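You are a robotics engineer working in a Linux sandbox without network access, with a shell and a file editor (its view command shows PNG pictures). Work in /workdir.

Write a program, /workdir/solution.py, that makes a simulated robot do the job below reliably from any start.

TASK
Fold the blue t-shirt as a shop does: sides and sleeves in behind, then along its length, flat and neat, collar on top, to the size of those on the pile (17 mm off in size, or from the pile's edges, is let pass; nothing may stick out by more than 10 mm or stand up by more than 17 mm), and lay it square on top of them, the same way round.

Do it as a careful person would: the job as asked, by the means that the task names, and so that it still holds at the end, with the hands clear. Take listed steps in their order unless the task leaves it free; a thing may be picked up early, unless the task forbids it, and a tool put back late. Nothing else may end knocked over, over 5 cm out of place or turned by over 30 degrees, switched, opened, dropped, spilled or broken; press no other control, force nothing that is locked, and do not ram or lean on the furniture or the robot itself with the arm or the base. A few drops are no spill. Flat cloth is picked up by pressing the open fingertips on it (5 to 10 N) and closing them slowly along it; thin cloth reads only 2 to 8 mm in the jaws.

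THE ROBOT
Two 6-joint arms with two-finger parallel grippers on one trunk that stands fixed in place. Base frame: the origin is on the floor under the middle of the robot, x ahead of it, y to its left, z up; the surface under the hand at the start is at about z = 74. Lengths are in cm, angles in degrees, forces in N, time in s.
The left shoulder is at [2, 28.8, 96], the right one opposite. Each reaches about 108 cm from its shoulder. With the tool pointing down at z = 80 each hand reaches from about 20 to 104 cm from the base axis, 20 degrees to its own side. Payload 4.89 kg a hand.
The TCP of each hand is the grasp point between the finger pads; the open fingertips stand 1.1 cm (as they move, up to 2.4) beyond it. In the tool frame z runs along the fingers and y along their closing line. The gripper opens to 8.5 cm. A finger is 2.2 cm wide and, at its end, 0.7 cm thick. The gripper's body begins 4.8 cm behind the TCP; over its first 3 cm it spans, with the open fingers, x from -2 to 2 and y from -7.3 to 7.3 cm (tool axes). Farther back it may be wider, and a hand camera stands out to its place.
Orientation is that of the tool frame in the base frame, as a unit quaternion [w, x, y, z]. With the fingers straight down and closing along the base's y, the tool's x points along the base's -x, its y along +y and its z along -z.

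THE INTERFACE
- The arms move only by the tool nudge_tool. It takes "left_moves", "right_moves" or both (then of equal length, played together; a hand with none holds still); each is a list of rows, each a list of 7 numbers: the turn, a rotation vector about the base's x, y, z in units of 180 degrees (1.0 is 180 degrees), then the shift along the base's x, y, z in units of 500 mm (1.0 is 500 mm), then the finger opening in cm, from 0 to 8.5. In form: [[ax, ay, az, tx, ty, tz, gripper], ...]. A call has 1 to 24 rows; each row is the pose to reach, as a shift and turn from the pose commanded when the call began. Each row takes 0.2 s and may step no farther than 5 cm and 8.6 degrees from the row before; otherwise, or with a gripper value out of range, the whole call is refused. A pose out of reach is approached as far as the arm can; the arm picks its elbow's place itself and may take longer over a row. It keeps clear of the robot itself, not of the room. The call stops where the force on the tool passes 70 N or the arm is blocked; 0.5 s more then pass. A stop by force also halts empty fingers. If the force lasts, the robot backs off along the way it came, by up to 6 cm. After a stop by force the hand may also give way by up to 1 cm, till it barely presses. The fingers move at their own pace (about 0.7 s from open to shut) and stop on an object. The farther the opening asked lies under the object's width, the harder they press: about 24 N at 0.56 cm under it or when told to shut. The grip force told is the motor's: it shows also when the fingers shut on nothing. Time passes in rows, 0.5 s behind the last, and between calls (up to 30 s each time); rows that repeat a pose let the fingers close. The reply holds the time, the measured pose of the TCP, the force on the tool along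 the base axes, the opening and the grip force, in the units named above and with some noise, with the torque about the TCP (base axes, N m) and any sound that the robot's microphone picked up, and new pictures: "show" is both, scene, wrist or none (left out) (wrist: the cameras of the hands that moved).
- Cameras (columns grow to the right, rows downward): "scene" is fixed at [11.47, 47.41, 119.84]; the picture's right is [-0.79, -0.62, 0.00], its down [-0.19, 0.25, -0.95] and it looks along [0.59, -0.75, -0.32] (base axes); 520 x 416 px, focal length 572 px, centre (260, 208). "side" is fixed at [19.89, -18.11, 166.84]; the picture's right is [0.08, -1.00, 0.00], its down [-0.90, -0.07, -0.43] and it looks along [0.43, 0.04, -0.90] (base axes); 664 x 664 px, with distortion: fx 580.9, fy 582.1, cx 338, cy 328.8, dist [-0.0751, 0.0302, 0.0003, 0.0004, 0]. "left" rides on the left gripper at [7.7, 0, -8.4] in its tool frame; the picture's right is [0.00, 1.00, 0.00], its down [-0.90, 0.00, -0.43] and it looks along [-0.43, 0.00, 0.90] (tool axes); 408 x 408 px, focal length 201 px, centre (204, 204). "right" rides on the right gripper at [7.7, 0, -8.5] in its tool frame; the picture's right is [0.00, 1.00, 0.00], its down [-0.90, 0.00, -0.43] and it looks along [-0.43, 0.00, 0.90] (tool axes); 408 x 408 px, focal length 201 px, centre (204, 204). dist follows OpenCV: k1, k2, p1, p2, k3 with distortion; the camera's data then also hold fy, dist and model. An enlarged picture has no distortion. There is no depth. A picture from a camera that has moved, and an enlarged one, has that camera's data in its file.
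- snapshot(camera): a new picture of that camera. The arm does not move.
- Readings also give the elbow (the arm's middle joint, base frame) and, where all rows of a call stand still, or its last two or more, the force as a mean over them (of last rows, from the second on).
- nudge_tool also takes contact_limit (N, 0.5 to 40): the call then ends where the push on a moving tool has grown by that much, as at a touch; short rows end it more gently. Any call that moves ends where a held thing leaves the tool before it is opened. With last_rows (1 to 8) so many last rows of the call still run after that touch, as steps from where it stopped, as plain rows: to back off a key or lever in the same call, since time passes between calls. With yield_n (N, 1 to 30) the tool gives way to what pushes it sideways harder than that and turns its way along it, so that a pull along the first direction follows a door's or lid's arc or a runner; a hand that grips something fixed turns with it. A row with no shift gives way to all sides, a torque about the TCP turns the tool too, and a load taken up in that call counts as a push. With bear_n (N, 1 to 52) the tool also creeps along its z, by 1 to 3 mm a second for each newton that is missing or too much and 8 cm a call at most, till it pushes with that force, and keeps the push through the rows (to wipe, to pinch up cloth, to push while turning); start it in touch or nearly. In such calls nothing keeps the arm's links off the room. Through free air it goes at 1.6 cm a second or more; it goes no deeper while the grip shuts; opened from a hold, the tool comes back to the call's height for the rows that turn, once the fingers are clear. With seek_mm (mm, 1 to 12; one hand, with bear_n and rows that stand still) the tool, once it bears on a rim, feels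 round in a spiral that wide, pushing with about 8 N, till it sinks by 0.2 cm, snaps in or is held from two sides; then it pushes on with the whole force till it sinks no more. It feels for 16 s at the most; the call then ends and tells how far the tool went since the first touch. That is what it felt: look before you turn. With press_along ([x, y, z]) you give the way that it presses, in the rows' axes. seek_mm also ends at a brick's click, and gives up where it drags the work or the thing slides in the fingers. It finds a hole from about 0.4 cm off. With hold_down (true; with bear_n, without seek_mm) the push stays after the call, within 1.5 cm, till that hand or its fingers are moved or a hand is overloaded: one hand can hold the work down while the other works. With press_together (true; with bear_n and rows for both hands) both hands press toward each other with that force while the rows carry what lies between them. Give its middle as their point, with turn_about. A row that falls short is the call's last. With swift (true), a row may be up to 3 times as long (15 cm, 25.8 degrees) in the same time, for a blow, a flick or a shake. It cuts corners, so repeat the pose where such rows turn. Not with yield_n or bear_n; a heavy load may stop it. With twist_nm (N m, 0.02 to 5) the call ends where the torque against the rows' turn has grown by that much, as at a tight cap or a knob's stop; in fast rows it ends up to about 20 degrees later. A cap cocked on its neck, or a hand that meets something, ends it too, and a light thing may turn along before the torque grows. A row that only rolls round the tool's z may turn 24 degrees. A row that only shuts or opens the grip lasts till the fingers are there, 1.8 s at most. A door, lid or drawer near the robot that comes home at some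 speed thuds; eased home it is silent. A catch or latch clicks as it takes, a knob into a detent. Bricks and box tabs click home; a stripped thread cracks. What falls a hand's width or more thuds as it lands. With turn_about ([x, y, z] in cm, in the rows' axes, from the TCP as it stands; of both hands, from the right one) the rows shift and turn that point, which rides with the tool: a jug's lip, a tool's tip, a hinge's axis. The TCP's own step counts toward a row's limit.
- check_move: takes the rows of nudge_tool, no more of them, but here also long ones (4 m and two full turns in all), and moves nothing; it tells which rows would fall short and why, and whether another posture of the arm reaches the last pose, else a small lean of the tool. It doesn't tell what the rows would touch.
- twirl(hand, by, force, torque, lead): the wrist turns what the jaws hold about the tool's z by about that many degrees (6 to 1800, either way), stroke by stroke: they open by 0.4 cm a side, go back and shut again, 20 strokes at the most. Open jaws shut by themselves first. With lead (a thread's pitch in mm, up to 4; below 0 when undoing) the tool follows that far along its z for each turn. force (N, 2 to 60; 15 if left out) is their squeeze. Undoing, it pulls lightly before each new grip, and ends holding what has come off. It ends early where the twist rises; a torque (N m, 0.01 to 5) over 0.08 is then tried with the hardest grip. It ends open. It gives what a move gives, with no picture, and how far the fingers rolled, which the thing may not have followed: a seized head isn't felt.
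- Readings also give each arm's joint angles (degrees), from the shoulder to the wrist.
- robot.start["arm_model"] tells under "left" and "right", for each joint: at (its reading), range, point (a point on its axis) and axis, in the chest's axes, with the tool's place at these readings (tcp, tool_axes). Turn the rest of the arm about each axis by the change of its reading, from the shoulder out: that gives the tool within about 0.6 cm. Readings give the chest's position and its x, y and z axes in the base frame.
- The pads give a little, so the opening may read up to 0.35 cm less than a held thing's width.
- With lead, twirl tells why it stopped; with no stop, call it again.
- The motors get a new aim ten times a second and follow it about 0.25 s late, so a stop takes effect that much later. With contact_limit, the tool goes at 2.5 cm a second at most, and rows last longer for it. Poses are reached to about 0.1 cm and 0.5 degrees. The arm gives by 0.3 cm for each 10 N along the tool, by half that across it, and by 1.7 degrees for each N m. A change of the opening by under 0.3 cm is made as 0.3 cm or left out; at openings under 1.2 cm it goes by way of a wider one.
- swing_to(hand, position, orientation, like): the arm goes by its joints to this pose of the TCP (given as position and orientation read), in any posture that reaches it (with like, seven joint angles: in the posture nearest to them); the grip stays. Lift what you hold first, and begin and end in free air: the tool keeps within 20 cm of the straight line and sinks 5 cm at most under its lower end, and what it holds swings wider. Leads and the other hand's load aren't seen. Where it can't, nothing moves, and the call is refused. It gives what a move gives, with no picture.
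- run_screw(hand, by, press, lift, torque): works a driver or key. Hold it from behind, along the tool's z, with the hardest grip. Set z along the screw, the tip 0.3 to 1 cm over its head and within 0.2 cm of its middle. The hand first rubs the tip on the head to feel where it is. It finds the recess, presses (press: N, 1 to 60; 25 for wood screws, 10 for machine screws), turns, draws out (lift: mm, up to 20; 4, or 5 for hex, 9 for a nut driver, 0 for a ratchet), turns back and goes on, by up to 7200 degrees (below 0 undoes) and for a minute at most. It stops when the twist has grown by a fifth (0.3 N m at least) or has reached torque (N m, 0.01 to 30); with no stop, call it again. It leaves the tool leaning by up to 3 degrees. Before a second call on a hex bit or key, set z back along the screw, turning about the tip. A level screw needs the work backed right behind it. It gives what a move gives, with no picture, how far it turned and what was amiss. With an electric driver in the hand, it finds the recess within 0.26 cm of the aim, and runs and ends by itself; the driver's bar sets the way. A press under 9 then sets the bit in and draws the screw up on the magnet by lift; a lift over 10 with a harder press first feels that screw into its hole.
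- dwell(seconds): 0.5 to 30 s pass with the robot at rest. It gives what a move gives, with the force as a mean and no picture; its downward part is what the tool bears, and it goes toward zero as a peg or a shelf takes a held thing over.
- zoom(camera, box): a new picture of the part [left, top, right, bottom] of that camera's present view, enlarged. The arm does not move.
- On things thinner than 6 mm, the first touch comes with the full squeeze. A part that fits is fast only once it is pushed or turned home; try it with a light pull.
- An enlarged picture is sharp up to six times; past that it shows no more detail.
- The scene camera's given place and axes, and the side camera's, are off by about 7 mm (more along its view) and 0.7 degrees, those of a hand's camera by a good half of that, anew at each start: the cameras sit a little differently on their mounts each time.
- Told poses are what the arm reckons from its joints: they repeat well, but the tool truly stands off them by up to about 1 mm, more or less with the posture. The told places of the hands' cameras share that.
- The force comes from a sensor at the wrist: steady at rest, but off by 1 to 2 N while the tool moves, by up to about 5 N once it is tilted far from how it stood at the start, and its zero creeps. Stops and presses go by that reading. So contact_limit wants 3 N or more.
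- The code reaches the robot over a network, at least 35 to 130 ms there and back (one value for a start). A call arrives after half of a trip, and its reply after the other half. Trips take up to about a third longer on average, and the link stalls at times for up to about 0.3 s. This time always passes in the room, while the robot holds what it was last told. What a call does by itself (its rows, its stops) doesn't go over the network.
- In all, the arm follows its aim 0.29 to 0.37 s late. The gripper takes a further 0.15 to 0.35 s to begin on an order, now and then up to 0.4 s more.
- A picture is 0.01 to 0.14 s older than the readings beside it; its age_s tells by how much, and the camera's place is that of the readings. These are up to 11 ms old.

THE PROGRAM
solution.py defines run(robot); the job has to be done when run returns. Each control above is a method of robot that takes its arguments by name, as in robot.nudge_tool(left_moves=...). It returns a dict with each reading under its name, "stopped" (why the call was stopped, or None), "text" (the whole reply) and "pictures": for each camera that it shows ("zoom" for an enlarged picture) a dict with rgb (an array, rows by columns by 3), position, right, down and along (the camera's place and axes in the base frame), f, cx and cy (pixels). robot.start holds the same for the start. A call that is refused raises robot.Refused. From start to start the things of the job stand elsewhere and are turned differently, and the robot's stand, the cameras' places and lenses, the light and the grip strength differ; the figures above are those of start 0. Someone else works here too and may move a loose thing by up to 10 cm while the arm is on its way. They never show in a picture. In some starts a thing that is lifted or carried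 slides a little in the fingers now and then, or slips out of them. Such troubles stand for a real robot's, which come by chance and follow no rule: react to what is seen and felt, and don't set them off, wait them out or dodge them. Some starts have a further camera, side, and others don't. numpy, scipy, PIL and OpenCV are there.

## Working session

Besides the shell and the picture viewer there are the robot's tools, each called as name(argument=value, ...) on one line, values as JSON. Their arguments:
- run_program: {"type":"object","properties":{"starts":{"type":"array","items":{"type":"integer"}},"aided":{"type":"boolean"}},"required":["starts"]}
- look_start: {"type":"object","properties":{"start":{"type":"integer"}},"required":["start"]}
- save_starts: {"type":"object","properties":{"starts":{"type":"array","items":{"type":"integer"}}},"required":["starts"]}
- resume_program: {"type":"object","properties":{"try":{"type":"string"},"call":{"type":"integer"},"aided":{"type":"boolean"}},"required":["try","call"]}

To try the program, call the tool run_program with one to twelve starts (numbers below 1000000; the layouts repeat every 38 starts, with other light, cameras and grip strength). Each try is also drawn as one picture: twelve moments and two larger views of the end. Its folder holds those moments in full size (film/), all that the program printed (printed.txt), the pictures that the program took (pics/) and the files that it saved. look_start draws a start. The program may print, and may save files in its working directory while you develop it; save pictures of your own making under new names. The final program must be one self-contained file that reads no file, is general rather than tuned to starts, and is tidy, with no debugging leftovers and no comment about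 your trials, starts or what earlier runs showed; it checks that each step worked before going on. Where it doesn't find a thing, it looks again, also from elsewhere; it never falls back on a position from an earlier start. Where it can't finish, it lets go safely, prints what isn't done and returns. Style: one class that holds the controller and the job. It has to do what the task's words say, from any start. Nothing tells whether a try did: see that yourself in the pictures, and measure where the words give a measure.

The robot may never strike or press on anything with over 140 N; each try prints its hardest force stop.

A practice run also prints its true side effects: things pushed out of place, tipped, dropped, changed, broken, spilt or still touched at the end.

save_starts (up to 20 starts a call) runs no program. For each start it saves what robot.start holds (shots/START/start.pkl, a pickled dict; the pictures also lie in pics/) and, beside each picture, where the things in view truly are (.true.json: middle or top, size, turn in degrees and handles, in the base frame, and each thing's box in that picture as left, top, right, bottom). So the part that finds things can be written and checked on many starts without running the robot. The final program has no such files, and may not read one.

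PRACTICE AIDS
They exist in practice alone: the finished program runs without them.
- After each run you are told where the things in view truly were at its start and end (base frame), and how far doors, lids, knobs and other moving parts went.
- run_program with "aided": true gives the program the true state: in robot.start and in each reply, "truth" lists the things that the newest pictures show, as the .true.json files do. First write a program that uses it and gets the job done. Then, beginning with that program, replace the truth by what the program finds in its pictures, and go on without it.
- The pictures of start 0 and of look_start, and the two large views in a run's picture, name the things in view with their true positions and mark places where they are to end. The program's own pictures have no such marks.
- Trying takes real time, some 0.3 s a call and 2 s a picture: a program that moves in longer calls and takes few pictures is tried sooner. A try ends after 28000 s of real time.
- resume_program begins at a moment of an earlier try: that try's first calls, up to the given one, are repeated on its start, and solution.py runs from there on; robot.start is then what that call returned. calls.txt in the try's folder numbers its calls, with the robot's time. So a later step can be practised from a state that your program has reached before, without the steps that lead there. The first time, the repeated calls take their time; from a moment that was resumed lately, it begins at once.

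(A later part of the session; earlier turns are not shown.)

run_program(starts=[0,9,13,3,30,32,2,37,16,7], aided=true)

```text
start 0: the program ran to its end; ended at 151 s after 68 calls; force stops 0; side effects: none; picture: runs/021_start0/film.png
truly, at the start (base frame, cm): blue t-shirt middle [57.9, -10.0, 76.6], its own corners (two of the hem, then the upper outer ends) [[59.6, -10.8, 74.1], [56.6, -4.8, 74.1], [54.7, -1.1, 74.5], [64.0, -17.8, 74.1]], the middle of its top edge [58.6, 1.5, 74.1], 24% lying open; folded yellow t-shirt middle [52.7, -51.0, 77.1], turned -62.0 degrees; folded grey t-shirt middle [53.4, -50.6, 75.0], turned -64.0 degrees; worn drive wheel middle [45.5, 25.0, 74.8], turned -90.0 degrees; scrap tray middle [62.5, 29.0, 75.1], turned -94.0 degrees; new drive wheel middle [49.5, 32.0, 74.8], turned -90.0 degrees
truly, at the end (base frame, cm): blue t-shirt middle [54.3, -6.6, 75.5], its own corners (two of the hem, then the upper outer ends) [[61.2, 1.6, 74.8], [64.7, -15.4, 75.3], [59.2, -5.6, 75.2], [53.4, -9.8, 74.5]], the middle of its top edge [63.4, -1.2, 74.3], 29% lying open; worn drive wheel middle [45.5, 25.0, 74.8], turned -90.0 degrees; new drive wheel middle [49.5, 32.0, 74.8], turned -90.0 degrees; scrap tray middle [62.5, 29.0, 75.1], turned -94.0 degrees; folded yellow t-shirt middle [52.7, -51.0, 77.1], turned -62.0 degrees; folded grey t-shirt middle [53.4, -50.6, 75.0], turned -64.0 degrees

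start 9: the program ran to its end; ended at 146 s after 90 calls; force stops 0; side effects: none; picture: runs/021_start9/film.png
truly, at the start (base frame, cm): blue t-shirt middle [78.4, -12.8, 76.6], its own corners (two of the hem, then the upper outer ends) [[80.0, -13.8, 74.1], [77.8, -7.5, 74.1], [76.3, -3.5, 74.5], [83.5, -21.3, 74.1]], the middle of its top edge [80.5, -1.5, 74.1], 24% lying open; folded yellow t-shirt middle [74.0, -38.9, 77.1], turned -73.0 degrees; folded grey t-shirt middle [74.9, -37.8, 75.0], turned -75.0 degrees; worn drive wheel middle [60.5, 30.0, 74.8], turned -90.0 degrees; new drive wheel middle [64.5, 37.0, 74.8], turned -90.0 degrees; scrap tray middle [77.5, 34.0, 75.1], turned -94.0 degrees
truly, at the end (base frame, cm): blue t-shirt middle [66.3, 0.5, 74.8], its own corners (two of the hem, then the upper outer ends) [[88.9, 4.0, 75.8], [87.0, -2.0, 76.0], [54.5, 1.0, 75.8], [55.3, -5.8, 75.6]], the middle of its top edge [47.3, -1.0, 73.5], 46% lying open

start 13: the program ran to its end; ended at 159 s after 69 calls; force stops 0; side effects: none; picture: runs/021_start13/film.png
truly, at the start (base frame, cm): blue t-shirt middle [57.0, 1.3, 76.6], its own corners (two of the hem, then the upper outer ends) [[58.7, 0.6, 74.1], [55.5, 6.4, 74.1], [53.4, 10.1, 74.5], [63.4, -6.2, 74.1]], the middle of its top edge [57.3, 12.8, 74.1], 24% lying open; folded yellow t-shirt middle [67.6, -42.6, 77.1], turned -59.0 degrees; folded grey t-shirt middle [68.2, -42.1, 75.0], turned -62.0 degrees; worn drive wheel middle [45.5, 35.0, 74.8], turned -90.0 degrees; scrap tray middle [62.5, 39.0, 75.1], turned -94.0 degrees; new drive wheel middle [49.5, 42.0, 74.8], turned -90.0 degrees
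truly, at the end (base frame, cm): blue t-shirt middle [68.7, -43.3, 79.2], its own corners (two of the hem, then the upper outer ends) [[56.0, -43.1, 83.6], [67.8, -46.3, 78.3], [80.0, -43.4, 76.4], [69.7, -34.4, 78.2]], the middle of its top edge [80.1, -36.4, 74.1], 34% lying open; folded yellow t-shirt middle [67.6, -42.6, 77.1], turned -59.0 degrees; folded grey t-shirt middle [68.2, -42.1, 75.0], turned -62.0 degrees

start 3: the program ran to its end; ended at 183 s after 81 calls; force stops 0; side effects: none; picture: runs/021_start3/film.png
truly, at the start (base frame, cm): blue t-shirt middle [51.6, -2.3, 76.6], its own corners (two of the hem, then the upper outer ends) [[53.2, -3.3, 74.1], [51.0, 3.0, 74.1], [49.5, 6.9, 74.5], [56.7, -10.8, 74.1]], the middle of its top edge [53.7, 9.0, 74.1], 24% lying open; scrap tray middle [52.5, 44.0, 75.1], turned -94.0 degrees; extruder leaflet middle [72.9, 60.0, 87.3], turned -90.0 degrees; folded yellow t-shirt middle [60.1, -28.1, 77.1], turned -75.0 degrees; folded grey t-shirt middle [61.1, -26.8, 75.0], turned -78.0 degrees; new drive wheel middle [39.5, 47.0, 74.8], turned -90.0 degrees; worn drive wheel middle [35.5, 40.0, 74.8], turned -90.0 degrees
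truly, at the end (base frame, cm): blue t-shirt middle [59.0, -28.4, 79.8], its own corners (two of the hem, then the upper outer ends) [[66.8, -19.8, 79.4], [66.4, -32.3, 80.2], [61.1, -30.4, 80.2], [60.1, -29.0, 79.4]], the middle of its top edge [70.4, -26.4, 78.3], 27% lying open; folded yellow t-shirt middle [60.1, -28.1, 77.1], turned -75.0 degrees; folded grey t-shirt middle [61.1, -26.8, 75.0], turned -78.0 degrees

start 30: the program ran to its end; ended at 179 s after 78 calls; force stops 0; side effects: none; picture: runs/021_start30/film.png
truly, at the start (base frame, cm): blue t-shirt middle [57.7, -11.0, 76.6], its own corners (two of the hem, then the upper outer ends) [[59.5, -11.5, 74.1], [55.6, -6.1, 74.1], [53.0, -2.8, 74.5], [65.0, -17.6, 74.1]], the middle of its top edge [56.4, 0.4, 74.1], 24% lying open; folded yellow t-shirt middle [55.1, -45.8, 77.1], turned -121.0 degrees; folded grey t-shirt middle [55.9, -45.6, 75.0], turned -124.0 degrees; scrap tray middle [52.5, 34.0, 75.1], turned -94.0 degrees; worn drive wheel middle [35.5, 30.0, 74.8], turned -90.0 degrees; new drive wheel middle [39.5, 37.0, 74.8], turned -90.0 degrees
truly, at the end (base frame, cm): blue t-shirt middle [48.1, -5.8, 75.2], its own corners (two of the hem, then the upper outer ends) [[59.7, 1.7, 74.9], [46.8, -20.9, 75.0], [55.4, -10.3, 74.1], [50.4, -8.1, 74.7]], the middle of its top edge [59.7, -9.8, 74.2], 36% lying open; worn drive wheel middle [35.5, 30.0, 74.8], turned -90.0 degrees; scrap tray middle [52.5, 34.0, 75.1], turned -94.0 degrees; new drive wheel middle [39.5, 37.0, 74.8], turned -90.0 degrees; folded yellow t-shirt middle [55.1, -45.8, 77.1], turned -121.0 degrees; folded grey t-shirt middle [55.9, -45.6, 75.0], turned -124.0 degrees

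start 32: the program ran to its end; ended at 155 s after 68 calls; force stops 0; side effects: none; picture: runs/021_start32/film.png
truly, at the start (base frame, cm): blue t-shirt middle [48.9, -23.3, 76.6], its own corners (two of the hem, then the upper outer ends) [[50.8, -23.7, 74.1], [46.6, -18.5, 74.1], [44.0, -15.2, 74.5], [56.5, -29.6, 74.1]], the middle of its top edge [47.3, -11.9, 74.1], 24% lying open; folded yellow t-shirt middle [46.4, -48.9, 77.1], turned -89.0 degrees; folded grey t-shirt middle [47.4, -48.5, 75.0], turned -92.0 degrees; scrap tray middle [47.5, 24.0, 75.1], turned -94.0 degrees; extruder leaflet middle [67.9, 40.0, 87.3], turned -90.0 degrees; worn drive wheel middle [30.5, 20.0, 74.8], turned -90.0 degrees; new drive wheel middle [34.5, 27.0, 74.8], turned -90.0 degrees
truly, at the end (base frame, cm): blue t-shirt middle [42.1, -10.6, 75.5], its own corners (two of the hem, then the upper outer ends) [[50.3, -5.8, 74.6], [47.8, -19.1, 74.5], [47.5, -13.8, 74.3], [44.0, -13.1, 74.5]], the middle of its top edge [54.6, -11.8, 74.2], 30% lying open; worn drive wheel middle [30.5, 20.0, 74.8], turned -90.0 degrees; scrap tray middle [47.5, 24.0, 75.1], turned -94.0 degrees; new drive wheel middle [34.5, 27.0, 74.8], turned -90.0 degrees; folded yellow t-shirt middle [46.4, -48.9, 77.1], turned -89.0 degrees; folded grey t-shirt middle [47.4, -48.5, 75.0], turned -92.0 degrees

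start 2: the program ran to its end; ended at 169 s after 68 calls; force stops 0; side effects: none; picture: runs/021_start2/film.png
truly, at the start (base frame, cm): blue t-shirt middle [49.7, -1.8, 76.6], its own corners (two of the hem, then the upper outer ends) [[51.6, -1.6, 74.1], [46.1, 2.2, 74.1], [42.6, 4.5, 74.5], [58.8, -5.6, 74.1]], the middle of its top edge [44.8, 8.7, 74.1], 24% lying open; folded yellow t-shirt middle [54.2, -45.6, 77.1], turned -88.0 degrees; folded grey t-shirt middle [55.2, -45.1, 75.0], turned -91.0 degrees; scrap tray middle [47.5, 39.0, 75.1], turned -94.0 degrees; worn drive wheel middle [30.5, 35.0, 74.8], turned -90.0 degrees; new drive wheel middle [34.5, 42.0, 74.8], turned -90.0 degrees
truly, at the end (base frame, cm): blue t-shirt middle [39.7, -0.1, 75.4], its own corners (two of the hem, then the upper outer ends) [[48.7, 5.5, 75.5], [49.5, -7.0, 74.5], [44.7, -2.6, 74.5], [38.8, 0.4, 74.5]], the middle of its top edge [50.8, 2.6, 74.6], 27% lying open; worn drive wheel middle [30.5, 35.0, 74.8], turned -90.0 degrees; scrap tray middle [47.5, 39.0, 75.1], turned -94.0 degrees; new drive wheel middle [34.5, 42.0, 74.8], turned -90.0 degrees

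start 37: the program ran to its end; ended at 157 s after 73 calls; force stops 0; side effects: none; picture: runs/021_start37/film.png
truly, at the start (base frame, cm): blue t-shirt middle [76.6, 6.8, 76.6], its own corners (two of the hem, then the upper outer ends) [[78.0, 5.6, 74.1], [76.9, 12.2, 74.1], [76.2, 16.3, 74.5], [80.0, -2.4, 74.1]], the middle of its top edge [80.8, 17.5, 74.1], 24% lying open; worn drive wheel middle [60.5, 40.0, 74.8], turned -90.0 degrees; new drive wheel middle [64.5, 47.0, 74.8], turned -90.0 degrees; scrap tray middle [77.5, 44.0, 75.1], turned -94.0 degrees; folded yellow t-shirt middle [69.5, -39.7, 77.1], turned -74.0 degrees; folded grey t-shirt middle [70.4, -38.5, 75.0], turned -77.0 degrees
truly, at the end (base frame, cm): blue t-shirt middle [67.6, -40.9, 79.7], its own corners (two of the hem, then the upper outer ends) [[75.5, -33.6, 79.0], [78.4, -42.8, 79.6], [71.7, -35.2, 80.3], [72.2, -44.8, 80.0]], the middle of its top edge [77.5, -37.8, 78.5], 25% lying open; folded yellow t-shirt middle [69.5, -39.7, 77.1], turned -74.0 degrees; folded grey t-shirt middle [70.4, -38.5, 75.0], turned -77.0 degrees

start 16: the program ran to its end; ended at 162 s after 70 calls; force stops 0; side effects: none; picture: runs/021_start16/film.png
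truly, at the start (base frame, cm): blue t-shirt middle [39.0, -0.3, 76.6], its own corners (two of the hem, then the upper outer ends) [[40.4, -1.6, 74.1], [39.6, 5.1, 74.1], [39.0, 9.2, 74.5], [42.1, -9.6, 74.1]], the middle of its top edge [43.6, 10.3, 74.1], 24% lying open; folded yellow t-shirt middle [53.5, -40.9, 77.1], turned -118.0 degrees; folded grey t-shirt middle [54.4, -40.5, 75.0], turned -121.0 degrees; scrap tray middle [47.5, 39.0, 75.1], turned -94.0 degrees; extruder leaflet middle [67.9, 55.0, 87.3], turned -90.0 degrees
truly, at the end (base frame, cm): blue t-shirt middle [40.7, 1.0, 75.5], its own corners (two of the hem, then the upper outer ends) [[52.2, 2.6, 75.1], [47.5, -6.2, 74.5], [43.3, -2.7, 75.8], [41.8, 0.0, 75.1]], the middle of its top edge [51.0, -3.4, 74.2], 27% lying open; worn drive wheel middle [30.5, 35.0, 74.8], turned -90.0 degrees; scrap tray middle [47.5, 39.0, 75.1], turned -94.0 degrees; new drive wheel middle [34.5, 42.0, 74.8], turned -90.0 degrees

start 7: the program ran to its end; ended at 156 s after 69 calls; force stops 0; side effects: none; picture: runs/021_start7/film.png
truly, at the start (base frame, cm): blue t-shirt middle [60.7, 3.8, 76.6], its own corners (two of the hem, then the upper outer ends) [[62.2, 2.6, 74.1], [60.9, 9.2, 74.1], [60.1, 13.3, 74.5], [64.5, -5.3, 74.1]], the middle of its top edge [64.6, 14.7, 74.1], 24% lying open; folded yellow t-shirt middle [59.3, -25.7, 77.1], turned -93.0 degrees; scrap tray middle [57.5, 44.0, 75.1], turned -94.0 degrees; folded grey t-shirt middle [60.3, -25.7, 75.0], turned -95.0 degrees; new drive wheel middle [44.5, 47.0, 74.8], turned -90.0 degrees; worn drive wheel middle [40.5, 40.0, 74.8], turned -90.0 degrees; extruder leaflet middle [77.9, 60.0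, 87.3], turned -90.0 degrees
truly, at the end (base frame, cm): blue t-shirt middle [58.5, -25.6, 79.7], its own corners (two of the hem, then the upper outer ends) [[69.1, -21.2, 78.7], [64.3, -31.7, 80.9], [60.0, -22.6, 79.4], [61.7, -30.6, 81.1]], the middle of its top edge [70.1, -25.7, 78.3], 26% lying open; folded yellow t-shirt middle [59.3, -25.7, 77.1], turned -93.0 degrees; folded grey t-shirt middle [60.3, -25.7, 75.0], turned -95.0 degrees
```

```bash
cd /workdir; cat > lg.sh <<'E'
#!/bin/bash
r=$1; shift
for s in "$@"; do echo == $s; grep -h -e "  >" -e '!' -e Error /workdir/runs/${r}_start$s/log.txt | grep -v -e 'as much as was asked' -e '> bench' -e "^    ! \['stops so far[^']*'\]$" | cut -c1-${W:-150}; done
E
chmod +x lg.sh; ./lg.sh 021 0 9 13 3 30 32 2 37 16 7; python dev/seq.py 021 32 200 0 9 13 3 30 32 2 37 16 7
```

```text
== 0
  > fit [76.14, -4.44] -175.94 0.19 False 344.94 9.69 12.59 -5.3 0.0
  > fit [82.59, 5.69] -176.44 0.65 False 1026.14 8.69 22.95 -16.71 0.0
  > fit [78.54, 0.35] 178.78 0.96 False 1370.01 -0.28 19.95 -22.63 31.7
  > side 1.0 [78.42, 0.27] 178.76 0.96 [[-15.9, -16.2, -16.5, -21.7, -19.4], [15.6, 15.5, 15.6, 18.1, 19.1]]
  > side -1.0 [79.01, 0.21] 178.77 0.99 [[-9.0, -8.8, -8.6, -8.4, -8.3], [14.9, 15.4, 15.8, 21.2, 19.4]]
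  > strip [57.62, 1.34] 179.0 44.72 17.16
  > package [46.32, 1.78] 178.5 22.0 18.22 pile [52.25, -51.45] 30.0 21.69 18.04
  > leans [[28.0, -12.0], [24.0, -12.0], [28.0, -8.0], [32.0, -4.0], [32.0, -4.0], [36.0, -8.0]]
    ! ['left hand out of reach, approached as far as the arm can: row 5 (row 5: the arm would meet the other arm; short by 1.1 cm and 1.0 degrees)']
== 9
  > fit [96.43, -7.73] -178.26 0.17 False 314.32 10.29 11.88 -3.84 0.0
  > fit [100.01, 8.58] -176.78 0.61 False 891.5 12.01 21.06 -17.59 0.0
  > fit [88.97, 0.3] -178.95 0.96 False 1338.99 0.88 20.96 -23.6 31.05
  > side 1.0 [88.97, 1.32] -177.91 0.96 [[-15.0, -15.5, -15.9, -21.7, -21.1], [15.7, 15.4, 15.3, 19.6, 20.7]]
  > side -1.0 [89.57, 0.2] -178.84 0.98 [[-7.3, -7.6, -7.6, -7.3, -7.6], [14.9, 15.3, 15.8, 21.7, 21.4]]
    ! ['left hand out of reach, approached as far as the arm can: row 4 (row 4: the arm would meet the other arm; short by 2.2 cm and 0.0 degrees)']
    ! ['left hand out of reach, approached as far as the arm can: row 1 (row 1: the arm would meet the other arm; short by 0.4 cm and 0.0 degrees)']
    ! ['right hand out of reach, approached as far as the arm can: row 6 (row 6: the arm would meet the other arm; short by 2.4 cm and 2.0 degrees)']
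    ! ['left hand out of reach, approached as far as the arm can: row 2 (row 2: the arm would meet the other arm; short by 4.4 cm and 5.0 degrees)']
    ! ['left hand out of reach, approached as far as the arm can: row 2 (row 2: the arm would meet the other arm; short by 3.6 cm and 4.0 degrees)', '
    ! ['right hand out of reach, approached as far as the arm can: row 2 (row 2: the arm would meet the other arm; short by 4.1 cm and 3.0 degrees)', 
    ! ['left hand out of reach, approached as far as the arm can: row 2 (row 2: the arm would meet the other arm; short by 4.6 cm and 5.0 degrees)', '
    ! ['left hand out of reach, approached as far as the arm can: row 2 (row 2: the arm would meet the other arm; short by 3.6 cm and 3.0 degrees)', '
    ! ['right hand out of reach, approached as far as the arm can: row 2 (row 2: the arm would meet the other arm; short by 4.4 cm and 3.0 degrees)', 
    ! ['left hand out of reach, approached as far as the arm can: row 2 (row 2: the arm would meet the other arm; short by 4.6 cm and 4.0 degrees)', '
    ! ['left hand out of reach, approached as far as the arm can: row 2 (row 2: the arm would meet the other arm; short by 3.8 cm and 5.0 degrees)', '
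    ! ['left hand out of reach, approached as far as the arm can: row 2 (row 2: the arm would meet the other arm; short by 2.3 cm and 3.0 degrees)', '
    ! ['right hand out of reach, approached as far as the arm can: row 1 (row 1: the arm would meet the other arm; short by 3.1 cm and 0.0 degrees)', 
    ! ['left hand out of reach, approached as far as the arm can: row 2 (row 2: the arm would meet the other arm; short by 4.1 cm and 4.0 degrees)', '
    ! ['right hand out of reach, approached as far as the arm can: row 2 (row 2: the arm would meet the other arm; short by 4.2 cm and 3.0 degrees)', 
    ! ['left hand out of reach, approached as far as the arm can: row 2 (row 2: the arm would meet the other arm; short by 4.4 cm and 4.0 degrees)', '
    ! ['left hand out of reach, approached as far as the arm can: row 2 (row 2: the arm would meet the other arm; short by 3.4 cm and 3.0 degrees)', '
    ! ['right hand out of reach, approached as far as the arm can: row 2 (row 2: the arm would meet the other arm; short by 4.2 cm and 3.0 degrees)', 
    ! ['left hand out of reach, approached as far as the arm can: row 2 (row 2: the arm would meet the other arm; short by 4.4 cm and 4.0 degrees)', '
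    ! ['left hand out of reach, approached as far as the arm can: row 2 (row 2: the arm would meet the other arm; short by 4.5 cm and 3.0 degrees)', '
    ! ['right hand out of reach, approached as far as the arm can: row 2 (row 2: the arm would meet the other arm; short by 4.0 cm and 3.0 degrees)', 
    ! ['left hand out of reach, approached as far as the arm can: row 2 (row 2: the arm would meet the other arm; short by 4.5 cm and 3.0 degrees)', '
    ! ['left hand out of reach, approached as far as the arm can: row 2 (row 2: the arm would meet the other arm; short by 3.4 cm and 3.0 degrees)', '
    ! ['right hand out of reach, approached as far as the arm can: row 2 (row 2: the arm would meet the other arm; short by 4.2 cm and 3.0 degrees)', 
    ! ['left hand out of reach, approached as far as the arm can: row 2 (row 2: the arm would meet the other arm; short by 4.4 cm and 4.0 degrees)', '
    ! ['left hand out of reach, approached as far as the arm can: row 2 (row 2: the arm would meet the other arm; short by 3.4 cm and 3.0 degrees)', '
    ! ['right hand out of reach, approached as far as the arm can: row 2 (row 2: the arm would meet the other arm; short by 4.2 cm and 3.0 degrees)', 
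    ! ['left hand out of reach, approached as far as the arm can: row 2 (row 2: the arm would meet the other arm; short by 4.3 cm and 4.0 degrees)', '
    ! ['left hand out of reach, approached as far as the arm can: row 2 (row 2: the arm would meet the other arm; short by 4.5 cm and 4.0 degrees)', '
    ! ['left hand out of reach, approached as far as the arm can: row 2 (row 2: the arm would meet the other arm; short by 4.5 cm and 4.0 degrees)', '
    ! ['right hand out of reach, approached as far as the arm can: row 2 (row 2: the arm would meet the other arm; short by 3.9 cm and 3.0 degrees)', 
  > strip [68.99, 0.38] 181.5 39.42 16.23
    ! ['left hand out of reach, approached as far as the arm can: row 1 (row 1: the arm would meet the other arm; short by 2.4 cm and 7.0 degrees)', '
== 13
  > fit [75.65, 7.3] -177.17 0.19 False 311.89 9.67 13.05 -4.87 0.0
  > fit [85.67, 8.64] -177.09 0.57 False 836.05 12.93 21.2 -16.35 0.0
  > fit [82.02, -0.69] 175.46 0.98 False 1249.82 3.11 19.87 -21.23 31.04
  > side 1.0 [82.05, -0.94] 174.0 0.99 [[-14.5, -15.5, -15.9, -20.8, -16.8], [15.5, 15.4, 15.2, 19.5, 19.4]]
  > side -1.0 [82.37, -2.3] 172.71 1.0 [[-7.3, -7.6, -7.7, -7.5, -7.5], [14.1, 15.4, 15.9, 21.1, 17.2]]
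  > strip [59.71, 1.57] 173.5 42.0 15.21
  > package [50.69, 2.52] 173.0 22.58 15.39 pile [67.66, -42.64] 30.0 22.39 19.18
  > leans [[32.0, -12.0], [36.0, -8.0], [32.0, -8.0], [28.0, -4.0], [32.0, -4.0], [36.0, -12.0]]
  > final [67.27, -43.28] 20.0 27.08 19.4
== 3
  > fit [70.57, 2.39] 179.96 0.17 False 321.84 10.6 12.97 -4.2 0.0
  > fit [73.24, 16.13] -177.14 0.71 False 997.78 7.65 21.61 -15.63 0.0
  > fit [71.14, 7.18] -178.94 0.99 False 1264.47 2.08 19.17 -21.95 30.68
  > fit [72.07, 7.46] -179.61 0.99 False 1288.79 2.05 21.16 -20.03 30.78
  > side 1.0 [72.19, 7.6] -179.29 0.98 [[-15.5, -15.8, -16.0, -20.2, -18.2], [15.4, 15.4, 15.6, 21.0, 18.5]]
    ! ['left hand out of reach, approached as far as the arm can: row 4 (row 4: the arm would meet the other arm; short by 3.2 cm and 4.0 degrees)']
  > side -1.0 [72.69, 6.88] 179.95 0.98 [[-8.4, -8.8, -8.4, -8.3, -8.3], [15.1, 15.3, 15.7, 20.4, 18.5]]
  > strip [49.96, 7.26] 180.0 42.08 16.23
  > package [40.28, 7.53] 180.5 21.3 16.59 pile [59.85, -28.32] 15.5 21.45 17.88
  > leans [[19.27, 5.34], [19.27, 5.34], [19.27, 5.34], [24.09, 6.68], [33.73, 9.35], [38.55, 10.69]]
  > final [59.59, -28.28] 12.0 21.71 18.29
== 30
  > fit [73.72, -1.68] -165.89 0.19 False 316.35 9.38 12.81 -3.24 0.0
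  > fit [75.02, 9.8] -174.45 0.75 False 1031.28 9.7 22.08 -16.82 0.0
  > fit [70.37, -0.76] -178.49 0.98 False 1366.79 -0.07 18.91 -22.4 31.98
  > fit [70.14, 0.38] -179.69 0.97 False 1385.72 -0.25 20.09 -21.13 32.2
  > side 1.0 [70.13, 0.44] -179.64 0.97 [[-15.8, -16.0, -16.2, -20.9, -18.3], [16.0, 15.6, 15.6, 19.1, 19.3]]
  > side -1.0 [70.76, -0.14] 179.84 1.0 [[-8.9, -9.0, -8.7, -8.2, -8.1], [14.9, 15.3, 15.7, 20.7, 18.6]]
  > strip [49.26, 0.39] 181.0 44.13 16.86
  > package [39.24, 0.39] 181.5 22.65 16.77 pile [54.78, -46.09] -29.5 22.02 18.45
  > leans [[36.0, -44.0], [32.0, -44.0], [28.0, -32.0], [20.0, -16.0], [30.46, -17.23], [34.81, -19.7]]
    ! ["right hand out of reach, approached as far as the arm can: row 13 (row 13: the arm would meet the robot's body; short by 2.1 cm and 2.0 degree
== 32
  > fit [66.61, -14.27] -169.37 0.19 False 308.0 9.42 13.87 -7.55 0.0
  > fit [68.13, 0.24] -176.72 0.72 False 1016.87 7.2 21.78 -16.05 0.0
  > fit [68.0, -4.56] -178.37 0.97 False 1332.66 0.68 19.63 -20.43 31.23
  > side 1.0 [67.93, -4.61] -178.3 0.97 [[-15.5, -15.8, -16.3, -19.7, -19.4], [15.7, 15.5, 15.6, 19.6, 18.8]]
  > side -1.0 [68.66, -5.34] -179.0 0.99 [[-8.0, -8.2, -8.1, -8.0, -8.3], [14.9, 15.3, 15.8, 20.0, 19.6]]
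  > strip [46.88, -5.73] 183.0 42.83 16.19
  > package [36.71, -6.15] 184.0 22.11 16.31 pile [46.09, -48.85] 1.5 21.9 18.06
  > leans [[28.0, -16.0], [24.0, -16.0], [28.0, -8.0], [28.0, 0.0], [34.99, 0.92], [39.99, 1.05]]
    ! ['left hand out of reach, approached as far as the arm can: row 8 (row 8: the arm would meet the other arm; short by 0.5 cm and 0.0 degrees)']
== 2
  > fit [83.18, -7.64] 166.48 0.44 False 332.38 20.25 11.82 -9.11 0.0
  > fit [67.72, 9.66] -174.78 0.74 False 1028.4 9.98 23.17 -16.41 0.0
  > fit [68.56, 0.8] 178.17 0.96 False 1286.9 2.39 20.45 -20.98 30.56
  > side 1.0 [68.54, 0.77] 178.03 0.96 [[-15.1, -15.7, -16.3, -20.5, -18.6], [15.4, 15.3, 15.3, 19.4, 19.5]]
  > side -1.0 [69.18, -0.57] 176.32 0.98 [[-7.7, -7.7, -7.5, -7.7, -7.7], [15.0, 15.4, 16.2, 20.4, 18.7]]
  > strip [46.71, 1.83] 177.0 42.43 16.14
  > package [36.7, 2.41] 177.0 20.66 16.19 pile [54.66, -45.34] 4.5 22.01 18.22
  > leans [[36.0, -12.0], [32.0, -12.0], [24.0, -12.0], [28.0, -4.0], [34.89, 2.75], [39.88, 3.14]]
    ! ['left hand out of reach, approached as far as the arm can: row 12 (row 12: the arm would meet the other arm; short by 1.8 cm and 1.0 degrees)',
== 37
  > fit [95.46, 9.85] 173.77 0.16 False 317.11 10.88 13.26 -3.97 0.0
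  > fit [98.93, 10.4] -173.61 0.78 False 965.4 11.1 21.43 -17.35 0.0
  > fit [89.52, 0.67] 179.49 0.99 False 1315.77 1.8 21.96 -23.15 30.58
  > side 1.0 [89.24, 0.56] 179.29 0.99 [[-15.2, -15.5, -15.6, -21.8, -21.1], [15.4, 15.3, 15.3, 20.7, 22.4]]
  > side -1.0 [89.86, -0.58] 178.38 0.99 [[-7.5, -7.7, -7.8, -7.6, -7.6], [15.0, 15.3, 15.6, 22.1, 21.1]]
    ! ['right hand out of reach, approached as far as the arm can: row 4 (row 4: the arm would meet the other arm; short by 3.6 cm and 3.0 degrees)']
    ! ['right hand out of reach, approached as far as the arm can: row 3 (row 3: the arm would meet the other arm; short by 2.8 cm and 2.0 degrees)']
    ! ['left hand out of reach, approached as far as the arm can: row 1 (row 1: the arm would meet the other arm; short by 3.8 cm and 0.0 degrees)']
  > strip [67.51, 1.11] 180.0 43.5 16.16
  > package [56.36, 1.48] 179.5 21.47 17.1 pile [69.04, -39.56] 16.5 21.56 17.93
  > leans [[40.0, -12.0], [36.0, -12.0], [28.0, -12.0], [24.0, -12.0], [32.0, -16.0], [40.0, -16.0]]
  > final [67.8, -40.73] 18.5 20.01 18.41
== 16
  > fit [58.37, 1.84] 171.62 0.16 False 328.17 10.92 13.24 -4.36 0.0
  > fit [67.21, 7.61] -178.15 0.69 False 1067.17 5.21 22.15 -16.87 0.0
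  > fit [68.35, -0.44] -179.52 0.97 False 1327.46 0.81 19.99 -20.93 31.72
  > side 1.0 [68.38, -0.53] -179.69 0.97 [[-15.7, -15.9, -16.1, -20.1, -19.3], [15.9, 15.6, 15.6, 19.7, 18.9]]
  > side -1.0 [69.09, -1.34] 179.5 0.99 [[-8.4, -8.2, -8.0, -7.9, -7.8], [14.9, 15.3, 15.8, 20.2, 19.2]]
  > strip [46.72, 0.03] 179.5 43.41 16.11
  > package [36.94, 0.02] 179.5 21.17 16.12 pile [53.63, -40.86] -27.0 22.06 18.54
  > leans [[32.0, -24.0], [24.0, -28.0], [20.0, -20.0], [22.28, -11.35], [31.19, -15.89], [35.64, -18.16]]
    ! ["right hand out of reach, approached as far as the arm can: row 13 (row 13: the arm would meet the robot's body; short by 2.6 cm and 2.0 degree
== 7
  > fit [80.73, 4.52] 170.0 0.16 False 321.7 10.99 13.64 -6.69 0.0
  > fit [78.85, 17.29] -173.76 0.71 False 983.43 10.03 21.17 -18.27 0.0
  > fit [73.99, 7.4] -179.73 0.99 False 1386.04 0.43 21.65 -23.02 31.54
  > side 1.0 [74.02, 7.46] -179.59 0.99 [[-15.7, -15.8, -15.9, -21.6, -20.7], [15.7, 15.7, 15.8, 20.2, 19.6]]
  > side -1.0 [74.48, 6.86] -179.8 1.0 [[-9.2, -9.2, -8.8, -8.6, -8.8], [15.0, 15.3, 15.6, 21.8, 20.7]]
  > strip [52.91, 6.73] 180.5 43.08 16.41
  > package [42.75, 6.85] 179.5 21.2 17.01 pile [59.4, -25.93] -2.5 21.51 17.92
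  > leans [[19.98, -0.87], [19.98, -0.87], [19.98, -0.87], [24.98, -1.09], [34.97, -1.53], [39.96, -1.74]]
  > final [59.37, -25.93] -2.5 21.18 18.04
```

View /workdir/out/a.png

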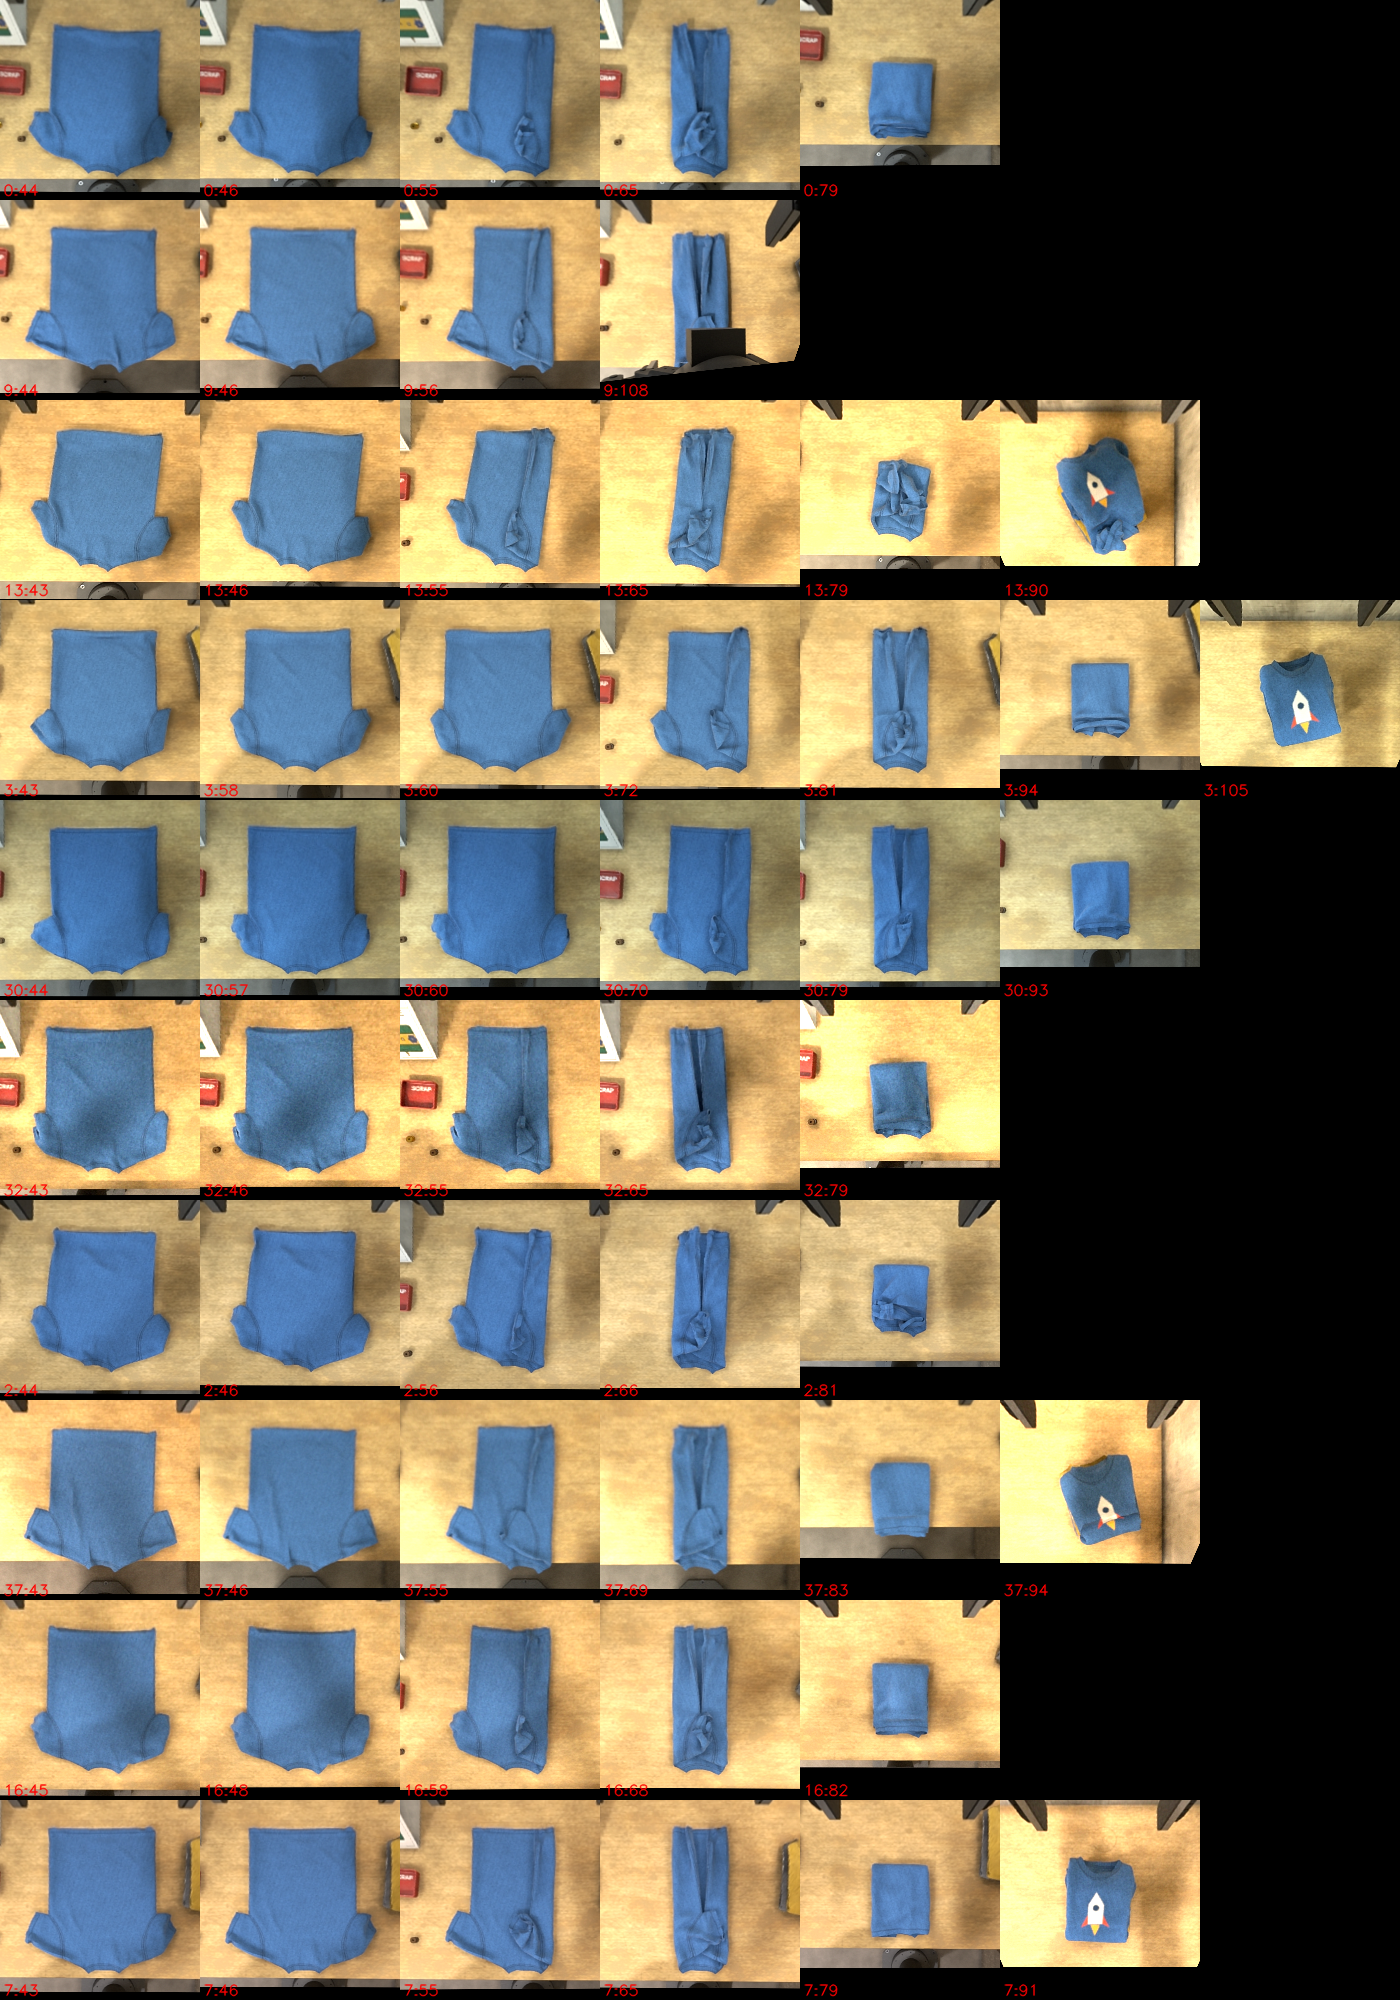

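```bash
cd /workdir; ls runs/021_start7/film | tail -4; for s in 3 7 37; do grep '    T' runs/021_start$s/log.txt | tail -5 | awk '{print $(NF-1)}' | tr '\n' ' '; echo; done; python - <<'E'
import cv2,glob,numpy as np
rows=[]
for s in (3,7,37):
    fs=sorted(glob.glob(f'/workdir/runs/021_start{s}/film/*'))
    a=[cv2.imread(f) for f in fs[-2:]]; p=cv2.imread(sorted(glob.glob(f'/workdir/runs/021_start{s}/pics/*t.png'))[-1])
    p=np.clip(p[30:290,70:340]*(200/np.percentile(p[...,2],97)),0,255).astype(np.uint8)
    rows.append(np.hstack([cv2.resize(x,(int(x.shape[1]*450/x.shape[0]),450),interpolation=cv2.INTER_AREA if x.shape[0]>450 else cv2.INTER_CUBIC) for x in a+[p]]))
W=min(r.shape[1] for r in rows); cv2.imwrite('/workdir/out/a.png',np.vstack([r[:,:W] for r in rows])); print([x.shape for x in a],fs[-2:])
E
```

```text
08_111s.png
09_124s.png
10_142s.png
11_156s.png
78.6 78.0 78.0 78.0 82.3 
77.3 77.7 77.7 77.7 82.2 
77.8 78.5 78.5 78.5 82.1 
[(400, 640, 3), (400, 640, 3)] ['/workdir/runs/021_start37/film/10_140s.png', '/workdir/runs/021_start37/film/11_157s.png']
```

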